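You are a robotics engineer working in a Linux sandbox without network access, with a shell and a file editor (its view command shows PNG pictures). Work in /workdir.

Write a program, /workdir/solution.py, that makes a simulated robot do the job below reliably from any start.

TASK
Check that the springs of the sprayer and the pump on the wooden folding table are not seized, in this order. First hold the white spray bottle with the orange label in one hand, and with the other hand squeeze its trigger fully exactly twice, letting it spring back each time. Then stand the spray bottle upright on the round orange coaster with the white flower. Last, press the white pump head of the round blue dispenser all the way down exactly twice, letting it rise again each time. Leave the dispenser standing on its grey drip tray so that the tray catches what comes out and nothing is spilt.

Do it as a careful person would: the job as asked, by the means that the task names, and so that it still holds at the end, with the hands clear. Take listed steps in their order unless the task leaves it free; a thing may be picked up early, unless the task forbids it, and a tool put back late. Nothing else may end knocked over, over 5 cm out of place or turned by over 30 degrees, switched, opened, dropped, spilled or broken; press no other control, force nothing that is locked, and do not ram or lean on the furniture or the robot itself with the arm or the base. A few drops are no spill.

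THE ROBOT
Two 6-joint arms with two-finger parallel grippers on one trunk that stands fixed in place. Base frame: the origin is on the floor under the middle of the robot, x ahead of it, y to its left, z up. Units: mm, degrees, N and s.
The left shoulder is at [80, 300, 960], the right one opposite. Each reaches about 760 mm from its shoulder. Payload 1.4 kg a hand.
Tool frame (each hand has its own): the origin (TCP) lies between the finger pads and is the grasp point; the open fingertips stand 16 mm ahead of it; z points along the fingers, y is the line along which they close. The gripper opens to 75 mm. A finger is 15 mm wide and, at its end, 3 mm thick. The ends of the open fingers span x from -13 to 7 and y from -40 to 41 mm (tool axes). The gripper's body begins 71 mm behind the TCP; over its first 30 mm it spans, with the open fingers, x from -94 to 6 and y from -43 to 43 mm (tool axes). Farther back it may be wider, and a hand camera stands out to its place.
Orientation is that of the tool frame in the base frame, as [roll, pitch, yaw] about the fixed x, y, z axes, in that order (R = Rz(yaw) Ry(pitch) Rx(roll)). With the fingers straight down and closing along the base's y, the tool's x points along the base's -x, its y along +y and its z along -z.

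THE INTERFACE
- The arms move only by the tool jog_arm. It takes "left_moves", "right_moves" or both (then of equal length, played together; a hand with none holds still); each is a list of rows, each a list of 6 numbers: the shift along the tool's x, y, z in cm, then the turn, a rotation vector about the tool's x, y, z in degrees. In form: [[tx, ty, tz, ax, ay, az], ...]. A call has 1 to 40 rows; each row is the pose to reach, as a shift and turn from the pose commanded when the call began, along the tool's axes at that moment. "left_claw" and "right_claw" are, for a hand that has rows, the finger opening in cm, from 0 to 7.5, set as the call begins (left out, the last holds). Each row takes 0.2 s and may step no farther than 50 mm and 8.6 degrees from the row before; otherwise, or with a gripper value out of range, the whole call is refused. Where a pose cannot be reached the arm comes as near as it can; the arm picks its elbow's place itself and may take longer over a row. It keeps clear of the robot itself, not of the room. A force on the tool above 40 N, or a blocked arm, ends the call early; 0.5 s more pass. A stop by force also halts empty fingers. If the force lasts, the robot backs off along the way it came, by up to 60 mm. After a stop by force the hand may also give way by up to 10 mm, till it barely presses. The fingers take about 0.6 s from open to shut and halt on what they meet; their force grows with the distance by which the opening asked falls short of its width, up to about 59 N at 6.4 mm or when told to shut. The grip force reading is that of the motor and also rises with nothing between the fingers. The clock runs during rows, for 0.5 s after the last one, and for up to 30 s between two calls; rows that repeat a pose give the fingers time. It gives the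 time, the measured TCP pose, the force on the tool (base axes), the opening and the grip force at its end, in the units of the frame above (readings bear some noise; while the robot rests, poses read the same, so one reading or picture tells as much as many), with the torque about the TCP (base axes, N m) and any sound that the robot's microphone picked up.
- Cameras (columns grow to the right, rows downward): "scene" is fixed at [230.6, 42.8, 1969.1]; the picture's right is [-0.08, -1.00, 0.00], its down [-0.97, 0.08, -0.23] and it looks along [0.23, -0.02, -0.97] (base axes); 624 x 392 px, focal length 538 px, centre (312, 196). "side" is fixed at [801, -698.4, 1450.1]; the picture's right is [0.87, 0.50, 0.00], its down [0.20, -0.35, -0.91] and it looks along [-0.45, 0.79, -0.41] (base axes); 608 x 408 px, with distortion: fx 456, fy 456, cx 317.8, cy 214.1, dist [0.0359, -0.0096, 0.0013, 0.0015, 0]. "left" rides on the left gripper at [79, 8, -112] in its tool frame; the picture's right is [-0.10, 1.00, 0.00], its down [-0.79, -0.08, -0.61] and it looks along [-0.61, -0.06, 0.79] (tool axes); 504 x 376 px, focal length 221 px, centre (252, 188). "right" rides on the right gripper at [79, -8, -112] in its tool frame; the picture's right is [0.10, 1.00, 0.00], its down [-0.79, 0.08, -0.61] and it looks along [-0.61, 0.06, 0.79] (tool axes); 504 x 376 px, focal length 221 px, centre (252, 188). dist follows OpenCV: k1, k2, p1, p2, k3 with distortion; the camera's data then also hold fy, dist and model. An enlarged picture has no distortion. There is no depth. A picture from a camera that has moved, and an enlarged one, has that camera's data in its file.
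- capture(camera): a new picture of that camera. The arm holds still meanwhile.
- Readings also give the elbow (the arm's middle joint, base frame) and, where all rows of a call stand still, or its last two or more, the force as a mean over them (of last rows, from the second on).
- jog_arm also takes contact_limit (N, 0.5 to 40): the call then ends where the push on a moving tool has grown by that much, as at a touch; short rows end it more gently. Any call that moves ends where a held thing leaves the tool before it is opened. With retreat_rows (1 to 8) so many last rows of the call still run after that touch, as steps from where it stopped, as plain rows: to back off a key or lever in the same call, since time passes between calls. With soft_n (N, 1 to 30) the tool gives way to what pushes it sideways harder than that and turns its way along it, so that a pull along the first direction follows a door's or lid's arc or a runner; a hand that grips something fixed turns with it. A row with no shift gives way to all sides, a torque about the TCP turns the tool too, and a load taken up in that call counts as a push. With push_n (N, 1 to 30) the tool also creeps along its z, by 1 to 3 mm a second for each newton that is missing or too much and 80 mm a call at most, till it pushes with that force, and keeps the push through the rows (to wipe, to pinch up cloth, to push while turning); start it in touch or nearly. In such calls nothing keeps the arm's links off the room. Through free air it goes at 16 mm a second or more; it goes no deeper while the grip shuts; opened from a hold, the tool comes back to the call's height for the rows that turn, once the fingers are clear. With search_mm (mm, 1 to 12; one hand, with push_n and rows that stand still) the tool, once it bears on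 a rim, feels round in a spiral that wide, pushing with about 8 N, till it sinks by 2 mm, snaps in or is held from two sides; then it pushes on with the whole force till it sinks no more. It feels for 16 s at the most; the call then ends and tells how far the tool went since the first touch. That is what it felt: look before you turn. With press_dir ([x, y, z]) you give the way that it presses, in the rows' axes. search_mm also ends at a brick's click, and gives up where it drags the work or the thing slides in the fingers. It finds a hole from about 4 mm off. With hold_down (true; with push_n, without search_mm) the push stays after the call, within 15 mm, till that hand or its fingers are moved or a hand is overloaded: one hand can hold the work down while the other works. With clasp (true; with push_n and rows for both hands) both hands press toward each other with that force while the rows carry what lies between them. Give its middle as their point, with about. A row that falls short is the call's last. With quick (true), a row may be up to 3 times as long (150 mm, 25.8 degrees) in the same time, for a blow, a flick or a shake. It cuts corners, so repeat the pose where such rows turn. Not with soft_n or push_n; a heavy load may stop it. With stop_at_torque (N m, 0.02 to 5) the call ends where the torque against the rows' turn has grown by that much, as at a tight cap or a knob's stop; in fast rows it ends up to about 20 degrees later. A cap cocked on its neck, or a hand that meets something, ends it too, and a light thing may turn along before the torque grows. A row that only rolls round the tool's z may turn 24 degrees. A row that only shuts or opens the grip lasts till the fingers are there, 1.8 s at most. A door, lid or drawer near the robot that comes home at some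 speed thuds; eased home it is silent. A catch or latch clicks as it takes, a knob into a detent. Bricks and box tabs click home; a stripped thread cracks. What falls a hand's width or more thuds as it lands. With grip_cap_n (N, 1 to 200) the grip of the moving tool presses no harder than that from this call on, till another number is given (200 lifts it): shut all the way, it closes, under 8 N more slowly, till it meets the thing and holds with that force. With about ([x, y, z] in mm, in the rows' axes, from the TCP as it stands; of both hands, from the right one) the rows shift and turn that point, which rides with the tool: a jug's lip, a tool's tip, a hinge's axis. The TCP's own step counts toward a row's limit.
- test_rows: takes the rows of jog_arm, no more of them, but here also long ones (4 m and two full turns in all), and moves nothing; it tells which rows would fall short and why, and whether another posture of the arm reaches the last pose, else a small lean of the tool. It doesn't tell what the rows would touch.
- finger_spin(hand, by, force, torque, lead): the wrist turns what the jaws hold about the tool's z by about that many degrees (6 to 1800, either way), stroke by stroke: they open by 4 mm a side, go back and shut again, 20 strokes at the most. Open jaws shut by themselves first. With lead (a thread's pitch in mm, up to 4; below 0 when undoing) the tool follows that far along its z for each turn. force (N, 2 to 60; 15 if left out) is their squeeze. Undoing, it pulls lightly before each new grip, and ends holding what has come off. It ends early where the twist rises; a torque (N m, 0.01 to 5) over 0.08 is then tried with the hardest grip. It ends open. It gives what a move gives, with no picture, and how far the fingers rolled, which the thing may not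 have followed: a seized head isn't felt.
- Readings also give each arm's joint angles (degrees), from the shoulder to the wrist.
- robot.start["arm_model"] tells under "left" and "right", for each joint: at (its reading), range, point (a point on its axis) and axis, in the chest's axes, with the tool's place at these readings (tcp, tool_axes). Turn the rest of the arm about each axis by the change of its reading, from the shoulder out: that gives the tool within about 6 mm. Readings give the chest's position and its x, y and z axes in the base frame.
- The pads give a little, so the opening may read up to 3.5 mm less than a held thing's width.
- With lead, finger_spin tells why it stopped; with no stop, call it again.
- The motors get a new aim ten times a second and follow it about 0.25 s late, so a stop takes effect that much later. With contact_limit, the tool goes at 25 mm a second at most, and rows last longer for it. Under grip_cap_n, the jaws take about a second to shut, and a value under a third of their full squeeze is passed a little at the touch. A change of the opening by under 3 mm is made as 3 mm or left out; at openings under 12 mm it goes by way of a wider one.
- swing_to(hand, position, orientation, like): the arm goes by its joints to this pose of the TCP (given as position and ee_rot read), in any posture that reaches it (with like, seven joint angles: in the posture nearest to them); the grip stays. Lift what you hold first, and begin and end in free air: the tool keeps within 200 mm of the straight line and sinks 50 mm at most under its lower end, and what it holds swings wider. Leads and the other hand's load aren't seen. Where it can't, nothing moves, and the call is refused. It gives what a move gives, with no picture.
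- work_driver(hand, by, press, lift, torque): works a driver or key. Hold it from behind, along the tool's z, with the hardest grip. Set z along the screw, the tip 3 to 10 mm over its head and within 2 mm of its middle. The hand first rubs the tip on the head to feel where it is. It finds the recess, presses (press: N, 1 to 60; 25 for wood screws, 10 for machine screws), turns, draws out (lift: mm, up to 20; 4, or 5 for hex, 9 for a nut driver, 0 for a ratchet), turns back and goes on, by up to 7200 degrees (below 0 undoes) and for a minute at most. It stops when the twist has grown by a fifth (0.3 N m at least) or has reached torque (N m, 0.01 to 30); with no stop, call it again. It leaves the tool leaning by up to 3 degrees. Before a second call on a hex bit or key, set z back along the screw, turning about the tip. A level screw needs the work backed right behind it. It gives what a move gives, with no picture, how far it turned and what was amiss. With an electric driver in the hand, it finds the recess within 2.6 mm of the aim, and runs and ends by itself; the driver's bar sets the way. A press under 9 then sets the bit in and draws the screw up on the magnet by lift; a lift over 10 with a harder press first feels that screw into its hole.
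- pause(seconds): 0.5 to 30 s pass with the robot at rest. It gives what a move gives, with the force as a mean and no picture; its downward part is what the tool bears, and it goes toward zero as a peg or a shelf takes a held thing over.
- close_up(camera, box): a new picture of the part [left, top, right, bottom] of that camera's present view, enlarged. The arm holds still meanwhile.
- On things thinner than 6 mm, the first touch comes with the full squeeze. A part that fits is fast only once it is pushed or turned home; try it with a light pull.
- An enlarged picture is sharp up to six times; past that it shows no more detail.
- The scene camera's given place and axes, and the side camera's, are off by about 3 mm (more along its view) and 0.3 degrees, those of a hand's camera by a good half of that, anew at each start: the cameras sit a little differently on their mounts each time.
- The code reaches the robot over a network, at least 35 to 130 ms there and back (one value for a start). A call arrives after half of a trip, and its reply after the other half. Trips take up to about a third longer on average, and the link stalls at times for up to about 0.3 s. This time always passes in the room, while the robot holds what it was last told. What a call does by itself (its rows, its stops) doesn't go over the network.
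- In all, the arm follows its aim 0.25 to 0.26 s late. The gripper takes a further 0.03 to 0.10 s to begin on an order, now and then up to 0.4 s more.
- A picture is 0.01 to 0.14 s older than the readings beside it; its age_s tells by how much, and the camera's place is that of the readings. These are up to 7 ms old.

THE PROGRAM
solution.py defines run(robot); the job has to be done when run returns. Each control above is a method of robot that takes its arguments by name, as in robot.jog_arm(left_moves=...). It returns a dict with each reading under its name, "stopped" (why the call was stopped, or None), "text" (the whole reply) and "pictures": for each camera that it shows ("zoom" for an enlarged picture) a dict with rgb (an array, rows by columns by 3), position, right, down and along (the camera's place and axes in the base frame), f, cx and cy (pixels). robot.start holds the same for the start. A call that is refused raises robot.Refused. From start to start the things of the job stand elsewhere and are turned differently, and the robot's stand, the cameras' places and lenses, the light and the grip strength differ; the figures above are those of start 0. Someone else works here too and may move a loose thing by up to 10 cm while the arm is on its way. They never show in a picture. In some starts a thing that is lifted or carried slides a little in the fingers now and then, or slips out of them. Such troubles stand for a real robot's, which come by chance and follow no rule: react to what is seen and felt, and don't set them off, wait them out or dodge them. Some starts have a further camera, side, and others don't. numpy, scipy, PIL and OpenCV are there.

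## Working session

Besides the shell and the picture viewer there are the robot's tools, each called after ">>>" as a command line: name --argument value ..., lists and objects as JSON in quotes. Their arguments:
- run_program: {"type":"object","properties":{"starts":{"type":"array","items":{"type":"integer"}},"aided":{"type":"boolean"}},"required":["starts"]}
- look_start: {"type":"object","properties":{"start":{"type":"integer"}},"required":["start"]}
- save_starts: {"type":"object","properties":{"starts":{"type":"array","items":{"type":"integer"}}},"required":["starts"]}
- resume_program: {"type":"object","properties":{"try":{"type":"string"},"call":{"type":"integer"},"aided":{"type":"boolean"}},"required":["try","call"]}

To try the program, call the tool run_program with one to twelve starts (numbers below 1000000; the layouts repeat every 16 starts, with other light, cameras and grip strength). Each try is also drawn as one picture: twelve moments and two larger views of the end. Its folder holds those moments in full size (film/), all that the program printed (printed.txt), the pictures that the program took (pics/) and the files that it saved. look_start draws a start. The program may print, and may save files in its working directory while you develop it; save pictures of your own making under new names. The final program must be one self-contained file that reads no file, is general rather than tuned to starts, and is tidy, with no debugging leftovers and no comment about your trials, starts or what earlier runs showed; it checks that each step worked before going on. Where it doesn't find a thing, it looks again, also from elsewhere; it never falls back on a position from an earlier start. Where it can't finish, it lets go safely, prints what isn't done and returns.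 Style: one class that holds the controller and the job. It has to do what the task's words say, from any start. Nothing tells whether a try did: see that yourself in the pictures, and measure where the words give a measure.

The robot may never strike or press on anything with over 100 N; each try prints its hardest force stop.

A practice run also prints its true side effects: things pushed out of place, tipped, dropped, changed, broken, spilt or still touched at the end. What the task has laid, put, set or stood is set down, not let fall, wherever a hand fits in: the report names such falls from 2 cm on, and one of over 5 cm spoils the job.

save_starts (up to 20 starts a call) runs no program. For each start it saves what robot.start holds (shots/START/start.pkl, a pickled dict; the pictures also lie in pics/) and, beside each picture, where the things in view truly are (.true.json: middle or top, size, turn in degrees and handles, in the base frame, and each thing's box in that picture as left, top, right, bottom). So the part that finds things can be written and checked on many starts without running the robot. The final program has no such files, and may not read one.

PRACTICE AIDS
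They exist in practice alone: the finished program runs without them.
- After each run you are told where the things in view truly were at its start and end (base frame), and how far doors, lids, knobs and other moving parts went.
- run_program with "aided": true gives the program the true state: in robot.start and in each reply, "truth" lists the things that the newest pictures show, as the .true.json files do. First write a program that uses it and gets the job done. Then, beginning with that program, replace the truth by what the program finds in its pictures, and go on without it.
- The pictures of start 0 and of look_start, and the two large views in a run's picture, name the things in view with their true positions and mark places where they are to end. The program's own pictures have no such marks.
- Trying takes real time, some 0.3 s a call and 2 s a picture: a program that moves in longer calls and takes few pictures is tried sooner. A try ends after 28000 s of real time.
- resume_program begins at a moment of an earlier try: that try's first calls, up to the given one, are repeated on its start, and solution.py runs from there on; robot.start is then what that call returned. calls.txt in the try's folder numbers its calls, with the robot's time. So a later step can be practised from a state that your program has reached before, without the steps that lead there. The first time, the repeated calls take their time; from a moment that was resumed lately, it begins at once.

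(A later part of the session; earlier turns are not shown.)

>>> run_program --starts '[41008,41009,41010,41011,41012,41013,41014,41015,41016,41017]' --aided false

```text
start 41008: the program ran to its end; ended at 198 s after 197 calls; force stops 0; side effects: none; picture: runs/037_start41008/film.png
truly, at the start (base frame, mm): stain spray middle [613.0, -52.0, 1015.0], turned 73.0 degrees; stain spray trigger middle [602.0, -87.0, 1105.0], turned to -0.0 degrees (shut 0.0, open 20.0); orange felt coaster with transfer middle [433.0, -88.0, 882.0], turned -79.0 degrees; detergent pump middle [570.0, 189.0, 1076.0], slid to -0.0 (shut 0.0, open 18.0); odds and ends tray middle [570.0, 187.0, 895.0], turned 90.0 degrees; detergent dispenser middle [570.0, 212.0, 980.0], turned 0.0 degrees; blue washcloth middle [493.0, -552.0, 883.0], its own corners [[386.0, -455.0, 883.0], [394.0, -653.0, 883.0], [593.0, -645.0, 884.0], [585.0, -448.0, 884.0]], 100% lying open; stain kit drawer middle [597.0, 410.0, 750.0], slid to 0.0 (shut 0.0, open 336.0); kitchen scale tare button middle [664.0, -273.0, 899.0], slid to -0.0 (shut 0.0, open 2.0); spare pacs drawer middle [597.0, -470.0, 750.0], slid to 0.0 (shut 0.0, open 336.0); stain brush middle [670.0, 352.0, 897.0], turned -80.0 degrees; sponge middle [670.0, 482.0, 896.0]; sock drawer middle [597.0, -30.0, 750.0], slid to -0.0 (shut 0.0, open 336.0)
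truly, at the end (base frame, mm): stain spray middle [425.0, -88.0, 1020.0], turned 31.0 degrees; stain spray trigger middle [393.0, -107.0, 1110.0], turned to -0.0 degrees (shut 0.0, open 20.0); orange felt coaster with transfer middle [433.0, -88.0, 882.0], turned -79.0 degrees; detergent pump middle [569.0, 198.0, 1076.0], slid to -0.0 (shut 0.0, open 18.0); detergent dispenser middle [570.0, 220.0, 980.0], turned -2.0 degrees; odds and ends tray middle [570.0, 188.0, 895.0], turned 90.0 degrees; blue washcloth middle [493.0, -552.0, 883.0], its own corners [[386.0, -455.0, 883.0], [394.0, -653.0, 883.0], [593.0, -645.0, 884.0], [585.0, -448.0, 884.0]], 100% lying open; stain brush middle [670.0, 352.0, 897.0], turned -80.0 degrees; kitchen scale tare button middle [664.0, -273.0, 899.0], slid to -0.0 (shut 0.0, open 2.0); sponge middle [670.0, 482.0, 896.0]
truly, parts that move: stain spray trigger turns from 0 (shut) to 20 (open) degrees: -0 at the start, -0 to 20 on the way, -0 at the end; detergent pump slides from 0 (shut) to 18 (open) mm: -0 at the start, -0 to 18 on the way, -0 at the end; stain kit drawer slides from 0 (shut) to 336 (open) mm: 0 at the start, 0 to 0 on the way, 0 at the end; kitchen scale tare button slides from 0 (shut) to 2 (open) mm: -0 at the start, -0 to -0 on the way, -0 at the end; spare pacs drawer slides from 0 (shut) to 336 (open) mm: 0 at the start, 0 to 0 on the way, 0 at the end; sock drawer slides from 0 (shut) to 336 (open) mm: -0 at the start, -0 to -0 on the way, -0 at the end; clothes peg leg turns from 0 (shut) to 22 (open) degrees: -0 at the start, -0 to -0 on the way, -0 at the end; clothes peg leg turns from 0 (shut) to 22 (open) degrees: -0 at the start, -0 to -0 on the way, -0 at the end
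The job is done.

start 41009: the program ran to its end; ended at 240 s after 227 calls; force stops 0; side effects: none; picture: runs/037_start41009/film.png
truly, at the start (base frame, mm): stain spray middle [634.0, -95.0, 1015.0], turned 94.0 degrees; stain spray trigger middle [637.0, -132.0, 1105.0], turned to -0.0 degrees (shut 0.0, open 20.0); orange felt coaster with transfer middle [491.0, -368.0, 882.0], turned -165.0 degrees; detergent pump middle [620.0, 144.0, 1076.0], slid to -0.0 (shut 0.0, open 18.0); detergent dispenser middle [620.0, 167.0, 980.0], turned 0.0 degrees; odds and ends tray middle [620.0, 142.0, 895.0], turned 90.0 degrees; stain kit drawer middle [647.0, 360.0, 750.0], slid to 0.0 (shut 0.0, open 336.0); kitchen scale tare button middle [714.0, -318.0, 899.0], slid to -0.0 (shut 0.0, open 2.0); stain brush middle [720.0, 307.0, 897.0], turned -80.0 degrees; blue washcloth middle [543.0, -602.0, 883.0], its own corners [[436.0, -505.0, 883.0], [444.0, -703.0, 883.0], [643.0, -695.0, 884.0], [635.0, -498.0, 884.0]], 100% lying open; sponge middle [720.0, 437.0, 896.0]; sock drawer middle [647.0, -80.0, 750.0], slid to -0.0 (shut 0.0, open 336.0); spare pacs drawer middle [647.0, -520.0, 750.0], slid to 0.0 (shut 0.0, open 336.0); kitchen scale middle [800.0, -263.0, 889.0], turned -90.0 degrees; brass door key middle [835.0, 345.0, 881.0], turned -70.0 degrees
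truly, at the end (base frame, mm): stain spray middle [494.0, -359.0, 1020.0], turned -5.0 degrees; stain spray trigger middle [458.0, -355.0, 1110.0], turned to -0.0 degrees (shut 0.0, open 20.0); orange felt coaster with transfer middle [491.0, -368.0, 882.0], turned -165.0 degrees; detergent pump middle [620.0, 155.0, 1076.0], slid to -0.0 (shut 0.0, open 18.0); detergent dispenser middle [620.0, 178.0, 980.0], turned -1.0 degrees; blue washcloth middle [543.0, -602.0, 883.0], its own corners [[436.0, -505.0, 883.0], [444.0, -703.0, 883.0], [643.0, -695.0, 884.0], [635.0, -498.0, 884.0]], 100% lying open; odds and ends tray middle [620.0, 143.0, 895.0], turned 90.0 degrees; kitchen scale tare button middle [714.0, -318.0, 899.0], slid to -0.0 (shut 0.0, open 2.0); stain brush middle [720.0, 307.0, 897.0], turned -80.0 degrees
truly, parts that move: stain spray trigger turns from 0 (shut) to 20 (open) degrees: -0 at the start, -0 to 20 on the way, -0 at the end; detergent pump slides from 0 (shut) to 18 (open) mm: -0 at the start, -0 to 18 on the way, -0 at the end; stain kit drawer slides from 0 (shut) to 336 (open) mm: 0 at the start, 0 to 0 on the way, 0 at the end; kitchen scale tare button slides from 0 (shut) to 2 (open) mm: -0 at the start, -0 to -0 on the way, -0 at the end; sock drawer slides from 0 (shut) to 336 (open) mm: -0 at the start, -0 to -0 on the way, -0 at the end; spare pacs drawer slides from 0 (shut) to 336 (open) mm: 0 at the start, 0 to 0 on the way, 0 at the end; clothes peg leg turns from 0 (shut) to 22 (open) degrees: -0 at the start, -0 to -0 on the way, -0 at the end; clothes peg leg turns from 0 (shut) to 22 (open) degrees: -0 at the start, -0 to -0 on the way, -0 at the end
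The job is done.

start 41010: the program ran to its end; ended at 203 s after 193 calls; force stops 0; side effects: none; picture: runs/037_start41010/film.png
truly, at the start (base frame, mm): stain spray middle [637.0, -140.0, 1015.0], turned 51.0 degrees; stain spray trigger middle [614.0, -168.0, 1105.0], turned to -0.0 degrees (shut 0.0, open 20.0); orange felt coaster with transfer middle [627.0, -390.0, 882.0], turned 11.0 degrees; detergent pump middle [670.0, 101.0, 1076.0], slid to -0.0 (shut 0.0, open 18.0); detergent dispenser middle [670.0, 124.0, 980.0], turned 0.0 degrees; stain kit drawer middle [697.0, 360.0, 750.0], slid to 0.0 (shut 0.0, open 336.0); odds and ends tray middle [670.0, 99.0, 895.0], turned 90.0 degrees; blue washcloth middle [593.0, -602.0, 883.0], its own corners [[486.0, -505.0, 883.0], [494.0, -703.0, 883.0], [693.0, -695.0, 884.0], [685.0, -498.0, 884.0]], 100% lying open; kitchen scale tare button middle [764.0, -361.0, 899.0], slid to -0.0 (shut 0.0, open 2.0); stain brush middle [770.0, 264.0, 897.0], turned -80.0 degrees; sponge middle [770.0, 394.0, 896.0]; spare pacs drawer middle [697.0, -520.0, 750.0], slid to 0.0 (shut 0.0, open 336.0); sock drawer middle [697.0, -80.0, 750.0], slid to -0.0 (shut 0.0, open 336.0)
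truly, at the end (base frame, mm): stain spray middle [625.0, -388.0, 1020.0], turned -7.0 degrees; stain spray trigger middle [589.0, -384.0, 1110.0], turned to -0.0 degrees (shut 0.0, open 20.0); orange felt coaster with transfer middle [627.0, -390.0, 882.0], turned 11.0 degrees; detergent pump middle [670.0, 110.0, 1076.0], slid to -0.0 (shut 0.0, open 18.0); detergent dispenser middle [670.0, 133.0, 980.0], turned -1.0 degrees; blue washcloth middle [593.0, -602.0, 883.0], its own corners [[486.0, -505.0, 883.0], [494.0, -703.0, 883.0], [693.0, -695.0, 884.0], [685.0, -498.0, 884.0]], 100% lying open
truly, parts that move: stain spray trigger turns from 0 (shut) to 20 (open) degrees: -0 at the start, -0 to 20 on the way, -0 at the end; detergent pump slides from 0 (shut) to 18 (open) mm: -0 at the start, -0 to 18 on the way, -0 at the end; stain kit drawer slides from 0 (shut) to 336 (open) mm: 0 at the start, 0 to 0 on the way, 0 at the end; kitchen scale tare button slides from 0 (shut) to 2 (open) mm: -0 at the start, -0 to -0 on the way, -0 at the end; spare pacs drawer slides from 0 (shut) to 336 (open) mm: 0 at the start, 0 to 0 on the way, 0 at the end; sock drawer slides from 0 (shut) to 336 (open) mm: -0 at the start, -0 to -0 on the way, -0 at the end; clothes peg leg turns from 0 (shut) to 22 (open) degrees: -0 at the start, -0 to -0 on the way, -0 at the end; clothes peg leg turns from 0 (shut) to 22 (open) degrees: -0 at the start, -0 to -0 on the way, -0 at the end
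The job is done.

start 41011: the program ran to its end; ended at 210 s after 196 calls; force stops 0; side effects: none; picture: runs/037_start41011/film.png
truly, at the start (base frame, mm): stain spray middle [570.0, -65.0, 1015.0], turned -135.0 degrees; stain spray trigger middle [596.0, -39.0, 1105.0], turned to -0.0 degrees (shut 0.0, open 20.0); orange felt coaster with transfer middle [565.0, -371.0, 882.0], turned 35.0 degrees; detergent pump middle [620.0, 117.0, 1076.0], slid to -0.0 (shut 0.0, open 18.0); detergent dispenser middle [620.0, 140.0, 980.0], turned 0.0 degrees; odds and ends tray middle [620.0, 115.0, 895.0], turned 90.0 degrees; stain kit drawer middle [647.0, 360.0, 750.0], slid to 0.0 (shut 0.0, open 336.0); kitchen scale tare button middle [714.0, -345.0, 899.0], slid to -0.0 (shut 0.0, open 2.0); stain brush middle [720.0, 280.0, 897.0], turned -80.0 degrees; blue washcloth middle [543.0, -602.0, 883.0], its own corners [[436.0, -505.0, 883.0], [444.0, -703.0, 883.0], [643.0, -695.0, 884.0], [635.0, -498.0, 884.0]], 100% lying open; sponge middle [720.0, 410.0, 896.0]; sock drawer middle [647.0, -80.0, 750.0], slid to -0.0 (shut 0.0, open 336.0); spare pacs drawer middle [647.0, -520.0, 750.0], slid to 0.0 (shut 0.0, open 336.0); kitchen scale middle [800.0, -290.0, 889.0], turned -90.0 degrees; brass door key middle [835.0, 345.0, 881.0], turned -70.0 degrees
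truly, at the end (base frame, mm): stain spray middle [570.0, -372.0, 1020.0], turned 172.0 degrees; stain spray trigger middle [606.0, -377.0, 1110.0], turned to -0.0 degrees (shut 0.0, open 20.0); orange felt coaster with transfer middle [565.0, -371.0, 882.0], turned 35.0 degrees; detergent pump middle [620.0, 127.0, 1076.0], slid to -0.0 (shut 0.0, open 18.0); detergent dispenser middle [620.0, 150.0, 980.0], turned -1.0 degrees; blue washcloth middle [543.0, -602.0, 883.0], its own corners [[436.0, -505.0, 883.0], [444.0, -703.0, 883.0], [643.0, -695.0, 884.0], [635.0, -498.0, 884.0]], 100% lying open; odds and ends tray middle [620.0, 116.0, 895.0], turned 90.0 degrees; kitchen scale tare button middle [714.0, -345.0, 899.0], slid to -0.0 (shut 0.0, open 2.0); stain brush middle [720.0, 280.0, 897.0], turned -80.0 degrees
truly, parts that move: stain spray trigger turns from 0 (shut) to 20 (open) degrees: -0 at the start, -0 to 20 on the way, -0 at the end; detergent pump slides from 0 (shut) to 18 (open) mm: -0 at the start, -0 to 18 on the way, -0 at the end; stain kit drawer slides from 0 (shut) to 336 (open) mm: 0 at the start, 0 to 0 on the way, 0 at the end; kitchen scale tare button slides from 0 (shut) to 2 (open) mm: -0 at the start, -0 to -0 on the way, -0 at the end; sock drawer slides from 0 (shut) to 336 (open) mm: -0 at the start, -0 to -0 on the way, -0 at the end; spare pacs drawer slides from 0 (shut) to 336 (open) mm: 0 at the start, 0 to 0 on the way, 0 at the end; clothes peg leg turns from 0 (shut) to 22 (open) degrees: -0 at the start, -0 to -0 on the way, -0 at the end; clothes peg leg turns from 0 (shut) to 22 (open) degrees: -0 at the start, -0 to -0 on the way, -0 at the end
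The job is done.

start 41012: the program ran to its end; ended at 202 s after 193 calls; force stops 0; side effects: none; picture: runs/037_start41012/film.png
truly, at the start (base frame, mm): stain spray middle [535.0, -32.0, 1015.0], turned -141.0 degrees; stain spray trigger middle [563.0, -9.0, 1105.0], turned to -0.0 degrees (shut 0.0, open 20.0); orange felt coaster with transfer middle [525.0, -232.0, 882.0], turned -29.0 degrees; detergent pump middle [620.0, 205.0, 1076.0], slid to -0.0 (shut 0.0, open 18.0); odds and ends tray middle [620.0, 203.0, 895.0], turned 90.0 degrees; detergent dispenser middle [620.0, 228.0, 980.0], turned 0.0 degrees; stain kit drawer middle [647.0, 360.0, 750.0], slid to 0.0 (shut 0.0, open 336.0); kitchen scale tare button middle [714.0, -257.0, 899.0], slid to -0.0 (shut 0.0, open 2.0); stain brush middle [720.0, 368.0, 897.0], turned -80.0 degrees; blue washcloth middle [543.0, -602.0, 883.0], its own corners [[436.0, -505.0, 883.0], [444.0, -703.0, 883.0], [643.0, -695.0, 884.0], [635.0, -498.0, 884.0]], 100% lying open; sock drawer middle [647.0, -80.0, 750.0], slid to -0.0 (shut 0.0, open 336.0); spare pacs drawer middle [647.0, -520.0, 750.0], slid to 0.0 (shut 0.0, open 336.0); sponge middle [720.0, 498.0, 896.0]; kitchen scale middle [800.0, -202.0, 889.0], turned -90.0 degrees; brass door key middle [835.0, 345.0, 881.0], turned -70.0 degrees
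truly, at the end (base frame, mm): stain spray middle [530.0, -232.0, 1020.0], turned -172.0 degrees; stain spray trigger middle [567.0, -227.0, 1110.0], turned to -0.0 degrees (shut 0.0, open 20.0); orange felt coaster with transfer middle [525.0, -232.0, 882.0], turned -29.0 degrees; detergent pump middle [619.0, 213.0, 1076.0], slid to -0.0 (shut 0.0, open 18.0); detergent dispenser middle [620.0, 236.0, 980.0], turned -1.0 degrees; odds and ends tray middle [620.0, 204.0, 895.0], turned 90.0 degrees; blue washcloth middle [543.0, -602.0, 883.0], its own corners [[436.0, -505.0, 883.0], [444.0, -703.0, 883.0], [643.0, -695.0, 884.0], [635.0, -498.0, 884.0]], 100% lying open; stain brush middle [720.0, 368.0, 897.0], turned -80.0 degrees; kitchen scale tare button middle [714.0, -257.0, 899.0], slid to -0.0 (shut 0.0, open 2.0)
truly, parts that move: stain spray trigger turns from 0 (shut) to 20 (open) degrees: -0 at the start, -0 to 20 on the way, -0 at the end; detergent pump slides from 0 (shut) to 18 (open) mm: -0 at the start, -0 to 18 on the way, -0 at the end; stain kit drawer slides from 0 (shut) to 336 (open) mm: 0 at the start, 0 to 0 on the way, 0 at the end; kitchen scale tare button slides from 0 (shut) to 2 (open) mm: -0 at the start, -0 to -0 on the way, -0 at the end; sock drawer slides from 0 (shut) to 336 (open) mm: -0 at the start, -0 to -0 on the way, -0 at the end; spare pacs drawer slides from 0 (shut) to 336 (open) mm: 0 at the start, 0 to 0 on the way, 0 at the end
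The job is done.

start 41013: the program ran to its end; ended at 205 s after 193 calls; force stops 0; side effects: none; picture: runs/037_start41013/film.png
truly, at the start (base frame, mm): stain spray middle [537.0, 22.0, 1015.0], turned 6.0 degrees; stain spray trigger middle [500.0, 18.0, 1105.0], turned to -0.0 degrees (shut 0.0, open 20.0); orange felt coaster with transfer middle [457.0, -80.0, 882.0], turned 177.0 degrees; detergent pump middle [559.0, 177.0, 1076.0], slid to -0.0 (shut 0.0, open 18.0); odds and ends tray middle [559.0, 175.0, 895.0], turned 90.0 degrees; detergent dispenser middle [559.0, 200.0, 980.0], turned 0.0 degrees; kitchen scale tare button middle [653.0, -285.0, 899.0], slid to -0.0 (shut 0.0, open 2.0); stain brush middle [659.0, 340.0, 897.0], turned -80.0 degrees; stain kit drawer middle [647.0, 360.0, 750.0], slid to 0.0 (shut 0.0, open 336.0); sponge middle [659.0, 470.0, 896.0]; blue washcloth middle [543.0, -602.0, 883.0], its own corners [[436.0, -505.0, 883.0], [444.0, -703.0, 883.0], [643.0, -695.0, 884.0], [635.0, -498.0, 884.0]], 100% lying open; kitchen scale middle [739.0, -230.0, 889.0], turned -90.0 degrees; spare pacs drawer middle [647.0, -520.0, 750.0], slid to 0.0 (shut 0.0, open 336.0); sock drawer middle [647.0, -80.0, 750.0], slid to -0.0 (shut 0.0, open 336.0); dosing cup middle [769.0, 510.0, 910.0], turned -90.0 degrees; brass door key middle [835.0, 345.0, 881.0], turned -70.0 degrees
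truly, at the end (base frame, mm): stain spray middle [459.0, -87.0, 1020.0], turned 29.0 degrees; stain spray trigger middle [427.0, -105.0, 1110.0], turned to -0.0 degrees (shut 0.0, open 20.0); orange felt coaster with transfer middle [457.0, -80.0, 882.0], turned 177.0 degrees; detergent pump middle [558.0, 187.0, 1076.0], slid to -0.0 (shut 0.0, open 18.0); detergent dispenser middle [559.0, 210.0, 980.0], turned -2.0 degrees; odds and ends tray middle [559.0, 176.0, 895.0], turned 90.0 degrees; stain brush middle [659.0, 340.0, 897.0], turned -80.0 degrees; sponge middle [659.0, 470.0, 896.0]; blue washcloth middle [543.0, -602.0, 883.0], its own corners [[436.0, -505.0, 883.0], [444.0, -703.0, 883.0], [643.0, -695.0, 884.0], [635.0, -498.0, 884.0]], 100% lying open
truly, parts that move: stain spray trigger turns from 0 (shut) to 20 (open) degrees: -0 at the start, -0 to 20 on the way, -0 at the end; detergent pump slides from 0 (shut) to 18 (open) mm: -0 at the start, -0 to 18 on the way, -0 at the end; kitchen scale tare button slides from 0 (shut) to 2 (open) mm: -0 at the start, -0 to -0 on the way, -0 at the end; stain kit drawer slides from 0 (shut) to 336 (open) mm: 0 at the start, 0 to 0 on the way, 0 at the end; spare pacs drawer slides from 0 (shut) to 336 (open) mm: 0 at the start, 0 to 0 on the way, 0 at the end; sock drawer slides from 0 (shut) to 336 (open) mm: -0 at the start, -0 to -0 on the way, -0 at the end; clothes peg leg turns from 0 (shut) to 22 (open) degrees: -0 at the start, -0 to -0 on the way, -0 at the end; clothes peg leg turns from 0 (shut) to 22 (open) degrees: -0 at the start, -0 to -0 on the way, -0 at the end
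The job is done.

start 41014: the program ran to its end; ended at 209 s after 186 calls; force stops 0; side effects: none; picture: runs/037_start41014/film.png
truly, at the start (base frame, mm): stain spray middle [610.0, -32.0, 1015.0], turned 7.0 degrees; stain spray trigger middle [573.0, -37.0, 1105.0], turned to -0.0 degrees (shut 0.0, open 20.0); orange felt coaster with transfer middle [554.0, -250.0, 882.0], turned 105.0 degrees; detergent pump middle [563.0, 127.0, 1076.0], slid to -0.0 (shut 0.0, open 18.0); detergent dispenser middle [563.0, 150.0, 980.0], turned 0.0 degrees; odds and ends tray middle [563.0, 125.0, 895.0], turned 90.0 degrees; kitchen scale tare button middle [657.0, -335.0, 899.0], slid to -0.0 (shut 0.0, open 2.0); stain brush middle [663.0, 290.0, 897.0], turned -80.0 degrees; stain kit drawer middle [647.0, 310.0, 750.0], slid to 0.0 (shut 0.0, open 336.0); sponge middle [663.0, 420.0, 896.0]; sock drawer middle [647.0, -130.0, 750.0], slid to -0.0 (shut 0.0, open 336.0); kitchen scale middle [743.0, -280.0, 889.0], turned -90.0 degrees; blue washcloth middle [543.0, -652.0, 883.0], its own corners [[436.0, -555.0, 883.0], [444.0, -753.0, 883.0], [643.0, -745.0, 884.0], [635.0, -548.0, 884.0]], 100% lying open; spare pacs drawer middle [647.0, -570.0, 750.0], slid to 0.0 (shut 0.0, open 336.0); dosing cup middle [773.0, 460.0, 910.0], turned -90.0 degrees; brass door key middle [835.0, 295.0, 881.0], turned -70.0 degrees
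truly, at the end (base frame, mm): stain spray middle [559.0, -257.0, 1020.0], turned 11.0 degrees; stain spray trigger middle [523.0, -264.0, 1110.0], turned to -0.0 degrees (shut 0.0, open 20.0); orange felt coaster with transfer middle [554.0, -250.0, 882.0], turned 105.0 degrees; detergent pump middle [563.0, 137.0, 1076.0], slid to -0.0 (shut 0.0, open 18.0); detergent dispenser middle [563.0, 160.0, 980.0], turned 0.0 degrees; kitchen scale tare button middle [657.0, -335.0, 899.0], slid to -0.0 (shut 0.0, open 2.0); odds and ends tray middle [563.0, 126.0, 895.0], turned 90.0 degrees; stain brush middle [663.0, 290.0, 897.0], turned -80.0 degrees; sponge middle [663.0, 420.0, 896.0]; blue washcloth middle [543.0, -652.0, 883.0], its own corners [[436.0, -555.0, 883.0], [444.0, -753.0, 883.0], [643.0, -745.0, 884.0], [635.0, -548.0, 884.0]], 100% lying open
truly, parts that move: stain spray trigger turns from 0 (shut) to 20 (open) degrees: -0 at the start, -0 to 20 on the way, -0 at the end; detergent pump slides from 0 (shut) to 18 (open) mm: -0 at the start, -0 to 18 on the way, -0 at the end; kitchen scale tare button slides from 0 (shut) to 2 (open) mm: -0 at the start, -0 to -0 on the way, -0 at the end; stain kit drawer slides from 0 (shut) to 336 (open) mm: 0 at the start, 0 to 0 on the way, 0 at the end; sock drawer slides from 0 (shut) to 336 (open) mm: -0 at the start, -0 to -0 on the way, -0 at the end; spare pacs drawer slides from 0 (shut) to 336 (open) mm: 0 at the start, 0 to 0 on the way, 0 at the end; clothes peg leg turns from 0 (shut) to 22 (open) degrees: -0 at the start, -0 to -0 on the way, -0 at the end; clothes peg leg turns from 0 (shut) to 22 (open) degrees: -0 at the start, -0 to -0 on the way, -0 at the end
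The job is done.

start 41015: the program ran to its end; ended at 217 s after 199 calls; force stops 0; side effects: none; picture: runs/037_start41015/film.png
truly, at the start (base frame, mm): stain spray middle [508.0, -79.0, 1015.0], turned 3.0 degrees; stain spray trigger middle [471.0, -81.0, 1105.0], turned to -0.0 degrees (shut 0.0, open 20.0); orange felt coaster with transfer middle [444.0, -324.0, 882.0], turned -112.0 degrees; detergent pump middle [537.0, 177.0, 1076.0], slid to -0.0 (shut 0.0, open 18.0); odds and ends tray middle [537.0, 175.0, 895.0], turned 90.0 degrees; detergent dispenser middle [537.0, 200.0, 980.0], turned 0.0 degrees; kitchen scale tare button middle [631.0, -285.0, 899.0], slid to -0.0 (shut 0.0, open 2.0); stain kit drawer middle [597.0, 360.0, 750.0], slid to 0.0 (shut 0.0, open 336.0); stain brush middle [637.0, 340.0, 897.0], turned -80.0 degrees; blue washcloth middle [493.0, -602.0, 883.0], its own corners [[386.0, -505.0, 883.0], [394.0, -703.0, 883.0], [593.0, -695.0, 884.0], [585.0, -498.0, 884.0]], 100% lying open; sponge middle [637.0, 470.0, 896.0]; spare pacs drawer middle [597.0, -520.0, 750.0], slid to 0.0 (shut 0.0, open 336.0); sock drawer middle [597.0, -80.0, 750.0], slid to -0.0 (shut 0.0, open 336.0); kitchen scale middle [717.0, -230.0, 889.0], turned -90.0 degrees
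truly, at the end (base frame, mm): stain spray middle [443.0, -324.0, 1020.0], turned -4.0 degrees; stain spray trigger middle [406.0, -321.0, 1110.0], turned to -0.0 degrees (shut 0.0, open 20.0); orange felt coaster with transfer middle [444.0, -324.0, 882.0], turned -112.0 degrees; detergent pump middle [536.0, 187.0, 1076.0], slid to -0.0 (shut 0.0, open 18.0); detergent dispenser middle [537.0, 210.0, 980.0], turned -1.0 degrees; odds and ends tray middle [537.0, 176.0, 895.0], turned 90.0 degrees; kitchen scale tare button middle [631.0, -285.0, 899.0], slid to -0.0 (shut 0.0, open 2.0); stain brush middle [637.0, 340.0, 897.0], turned -80.0 degrees; blue washcloth middle [493.0, -602.0, 883.0], its own corners [[386.0, -505.0, 883.0], [394.0, -703.0, 883.0], [593.0, -695.0, 884.0], [585.0, -498.0, 884.0]], 100% lying open; sponge middle [637.0, 470.0, 896.0]; kitchen scale middle [717.0, -230.0, 889.0], turned -90.0 degrees
truly, parts that move: stain spray trigger turns from 0 (shut) to 20 (open) degrees: -0 at the start, -0 to 20 on the way, -0 at the end; detergent pump slides from 0 (shut) to 18 (open) mm: -0 at the start, -0 to 18 on the way, -0 at the end; kitchen scale tare button slides from 0 (shut) to 2 (open) mm: -0 at the start, -0 to -0 on the way, -0 at the end; stain kit drawer slides from 0 (shut) to 336 (open) mm: 0 at the start, 0 to 0 on the way, 0 at the end; spare pacs drawer slides from 0 (shut) to 336 (open) mm: 0 at the start, 0 to 0 on the way, 0 at the end; sock drawer slides from 0 (shut) to 336 (open) mm: -0 at the start, -0 to -0 on the way, -0 at the end; clothes peg leg turns from 0 (shut) to 22 (open) degrees: -0 at the start, -0 to -0 on the way, -0 at the end; clothes peg leg turns from 0 (shut) to 22 (open) degrees: -0 at the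 start, -0 to -0 on the way, -0 at the end
The job is done.

start 41016: the program ran to its end; ended at 423 s after 471 calls; force stops 0; side effects: spray tipped; detergent was pushed out of place; spray was dropped, not set down; picture: runs/037_start41016/film.png
truly, at the start (base frame, mm): stain spray middle [638.0, 5.0, 1015.0], turned 135.0 degrees; stain spray trigger middle [663.0, -21.0, 1105.0], turned to -0.0 degrees (shut 0.0, open 20.0); orange felt coaster with transfer middle [585.0, -251.0, 882.0], turned -31.0 degrees; detergent pump middle [720.0, 217.0, 1076.0], slid to -0.0 (shut 0.0, open 18.0); blue washcloth middle [643.0, -502.0, 883.0], its own corners [[536.0, -405.0, 883.0], [544.0, -603.0, 883.0], [743.0, -595.0, 884.0], [735.0, -398.0, 884.0]], 100% lying open; odds and ends tray middle [720.0, 215.0, 895.0], turned 90.0 degrees; detergent dispenser middle [720.0, 240.0, 980.0], turned 0.0 degrees; spare pacs drawer middle [747.0, -420.0, 750.0], slid to 0.0 (shut 0.0, open 336.0); stain kit drawer middle [747.0, 460.0, 750.0], slid to 0.0 (shut 0.0, open 336.0); kitchen scale tare button middle [814.0, -245.0, 899.0], slid to -0.0 (shut 0.0, open 2.0); stain brush middle [820.0, 380.0, 897.0], turned -80.0 degrees
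truly, at the end (base frame, mm): stain spray middle [785.0, 86.0, 907.0], turned 120.0 degrees; stain spray trigger middle [881.0, 100.0, 905.0], turned to -0.0 degrees (shut 0.0, open 20.0); orange felt coaster with transfer middle [585.0, -251.0, 882.0], turned -31.0 degrees; detergent pump middle [693.0, 225.0, 1058.0], slid to -0.0 (shut 0.0, open 18.0); blue washcloth middle [643.0, -502.0, 883.0], its own corners [[536.0, -405.0, 883.0], [544.0, -603.0, 883.0], [743.0, -595.0, 884.0], [735.0, -398.0, 884.0]], 100% lying open; detergent dispenser middle [712.0, 252.0, 966.0], turned 9.0 degrees
truly, parts that move: stain spray trigger turns from 0 (shut) to 20 (open) degrees: -0 at the start, -0 to -0 on the way, -0 at the end; detergent pump slides from 0 (shut) to 18 (open) mm: -0 at the start, -0 to -0 on the way, -0 at the end; spare pacs drawer slides from 0 (shut) to 336 (open) mm: 0 at the start, 0 to 0 on the way, 0 at the end; stain kit drawer slides from 0 (shut) to 336 (open) mm: 0 at the start, 0 to 0 on the way, 0 at the end; kitchen scale tare button slides from 0 (shut) to 2 (open) mm: -0 at the start, -0 to -0 on the way, -0 at the end; sock drawer slides from 0 (shut) to 336 (open) mm: -0 at the start, -0 to -0 on the way, -0 at the end
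Trying again: the right arm was stopped: stopped in row 1 (right hand): the held thing left the tool; the commanded pose is now the measured one.
Trying again: the bottle is not to be seen.
Trying again: the bottle is not to be seen.
Trying again: the bottle is not to be seen.
Trying again: the bottle is not to be seen.
Trying again: the bottle is not to be seen.
Trying again: the bottle is not to be seen.
Trying again: the bottle is not to be seen.
Trying again: the bottle is not to be seen.
Trying again: the bottle is not to be seen.
Trying again: the bottle is not to be seen.
Trying again: the bottle is not to be seen.
Trying again: the bottle is not to be seen.
Trying again: the bottle is not to be seen.
Trying again: the bottle is not to be seen.
Trying again: the bottle is not to be seen.
Trying again: the bottle is not to be seen.
Trying again: the bottle is not to be seen.
Trying again: the bottle is not to be seen.
Trying again: the bottle is not to be seen.
Not done: squeezing the trigger twice, standing the bottle on the coaster, pressing the pump twice

start 41017: the program ran to its end; ended at 214 s after 207 calls; force stops 0; side effects: none; picture: runs/037_start41017/film.png
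truly, at the start (base frame, mm): stain spray middle [532.0, -30.0, 1015.0], turned -23.0 degrees; stain spray trigger middle [498.0, -16.0, 1105.0], turned to -0.0 degrees (shut 0.0, open 20.0); orange felt coaster with transfer middle [449.0, -251.0, 882.0], turned -65.0 degrees; detergent pump middle [570.0, 209.0, 1076.0], slid to -0.0 (shut 0.0, open 18.0); odds and ends tray middle [570.0, 207.0, 895.0], turned 90.0 degrees; detergent dispenser middle [570.0, 232.0, 980.0], turned 0.0 degrees; stain kit drawer middle [597.0, 360.0, 750.0], slid to 0.0 (shut 0.0, open 336.0); blue washcloth middle [493.0, -602.0, 883.0], its own corners [[386.0, -505.0, 883.0], [394.0, -703.0, 883.0], [593.0, -695.0, 884.0], [585.0, -498.0, 884.0]], 100% lying open; kitchen scale tare button middle [664.0, -253.0, 899.0], slid to -0.0 (shut 0.0, open 2.0); stain brush middle [670.0, 372.0, 897.0], turned -80.0 degrees; spare pacs drawer middle [597.0, -520.0, 750.0], slid to 0.0 (shut 0.0, open 336.0); sock drawer middle [597.0, -80.0, 750.0], slid to -0.0 (shut 0.0, open 336.0); sponge middle [670.0, 502.0, 896.0]
truly, at the end (base frame, mm): stain spray middle [452.0, -250.0, 1020.0], turned 8.0 degrees; stain spray trigger middle [416.0, -255.0, 1110.0], turned to -0.0 degrees (shut 0.0, open 20.0); orange felt coaster with transfer middle [449.0, -251.0, 882.0], turned -65.0 degrees; detergent pump middle [569.0, 218.0, 1076.0], slid to -0.0 (shut 0.0, open 18.0); detergent dispenser middle [570.0, 240.0, 980.0], turned -2.0 degrees; odds and ends tray middle [570.0, 208.0, 895.0], turned 90.0 degrees; blue washcloth middle [493.0, -602.0, 883.0], its own corners [[386.0, -505.0, 883.0], [394.0, -703.0, 883.0], [593.0, -695.0, 884.0], [585.0, -498.0, 884.0]], 100% lying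 open; kitchen scale tare button middle [664.0, -253.0, 899.0], slid to -0.0 (shut 0.0, open 2.0)
truly, parts that move: stain spray trigger turns from 0 (shut) to 20 (open) degrees: -0 at the start, -0 to 20 on the way, -0 at the end; detergent pump slides from 0 (shut) to 18 (open) mm: -0 at the start, -0 to 18 on the way, -0 at the end; stain kit drawer slides from 0 (shut) to 336 (open) mm: 0 at the start, 0 to 0 on the way, 0 at the end; kitchen scale tare button slides from 0 (shut) to 2 (open) mm: -0 at the start, -0 to -0 on the way, -0 at the end; spare pacs drawer slides from 0 (shut) to 336 (open) mm: 0 at the start, 0 to 0 on the way, 0 at the end; sock drawer slides from 0 (shut) to 336 (open) mm: -0 at the start, -0 to -0 on the way, -0 at the end; clothes peg leg turns from 0 (shut) to 22 (open) degrees: -0 at the start, -0 to -0 on the way, -0 at the end; clothes peg leg turns from 0 (shut) to 22 (open) degrees: -0 at the start, -0 to -0 on the way, -0 at the end
The job is done.
```

View /workdir/runs/037_start41016/film.png

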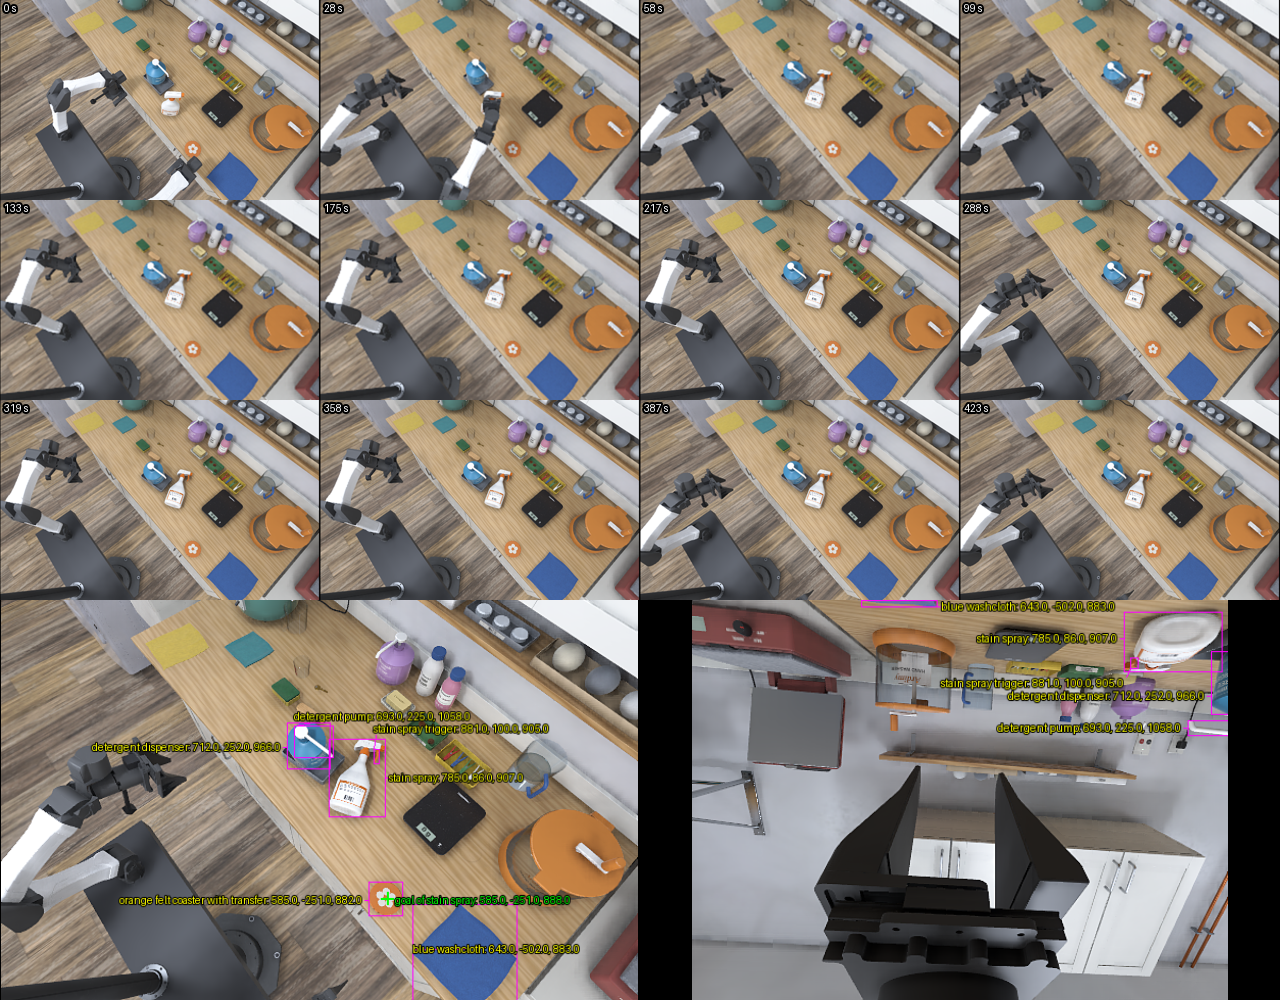

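```bash
cd /workdir && ls runs/037_start41016 runs/037_start41016/pics | head -80 && head -70 runs/037_start41016/calls.txt | cut -c1-260
```

```text
runs/037_start41016:
calls.txt
film
film.png
pics
printed.txt
solution.py

runs/037_start41016/pics:
000_left.json
000_left.png
000_right.json
000_right.png
000_scene.json
000_scene.png
000_side.json
000_side.png
006_scene.json
006_scene.png
007_zoom.json
007_zoom.png
008_side.json
008_side.png
009_zoom.json
009_zoom.png
010_scene.json
010_scene.png
011_zoom.json
011_zoom.png
012_scene.json
012_scene.png
013_zoom.json
013_zoom.png
014_scene.json
014_scene.png
015_zoom.json
015_zoom.png
018_zoom.json
018_zoom.png
020_right.json
020_right.png
022_right.json
022_right.png
040_zoom.json
040_zoom.png
041_zoom.json
041_zoom.png
042_scene.json
042_scene.png
043_zoom.json
043_zoom.png
044_zoom.json
044_zoom.png
045_side.json
045_side.png
046_zoom.json
046_zoom.png
047_zoom.json
047_zoom.png
052_zoom.json
052_zoom.png
053_zoom.json
053_zoom.png
054_scene.json
054_scene.png
055_zoom.json
055_zoom.png
056_zoom.json
056_zoom.png
057_side.json
057_side.png
058_zoom.json
058_zoom.png
059_left.json
059_left.png
060_right.json
060_right.png
061_left.json
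061_left.png
062_right.json
1 1.2 s jog_arm
2 3.8 s jog_arm
3 5.0 s jog_arm
4 7.6 s jog_arm
5 7.6 s capture
6 8.3 s close_up
7 8.7 s capture
8 9.8 s close_up
9 10.2 s capture
10 10.9 s close_up
11 11.2 s capture
12 11.3 s close_up
13 11.6 s capture
14 12.0 s close_up
15 14.0 s jog_arm
16 16.4 s jog_arm
17 16.6 s close_up
18 17.0 s capture
19 19.4 s jog_arm
20 19.5 s capture
21 20.9 s jog_arm
22 22.1 s jog_arm
23 23.3 s jog_arm
24 24.3 s jog_arm
25 25.5 s jog_arm
26 26.6 s jog_arm
27 28.4 s jog_arm
28 29.8 s jog_arm
29 32.4 s jog_arm
30 34.4 s jog_arm
31 36.3 s jog_arm
32 39.0 s jog_arm
33 39.8 s swing_to
34 39.8 s close_up
35 40.7 s close_up
36 41.4 s capture
37 42.0 s close_up
38 42.8 s close_up
39 43.4 s capture
40 43.9 s close_up
41 44.6 s close_up
42 47.1 s jog_arm
43 47.9 s swing_to
44 50.0 s jog_arm
45 50.0 s close_up
46 50.8 s close_up
47 51.6 s capture
48 52.1 s close_up
49 52.9 s close_up
50 53.5 s capture
51 54.0 s close_up
52 54.7 s capture
53 55.2 s capture
54 55.8 s capture
55 56.0 s capture
56 57.8 s jog_arm
57 59.7 s jog_arm
58 59.7 s close_up
59 60.6 s close_up
60 61.4 s capture
61 62.0 s close_up
62 62.8 s close_up
63 63.6 s capture
64 64.2 s close_up
65 65.0 s close_up
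66 67.7 s jog_arm
67 69.5 s jog_arm
68 69.5 s close_up
69 70.3 s close_up
70 71.1 s capture
```

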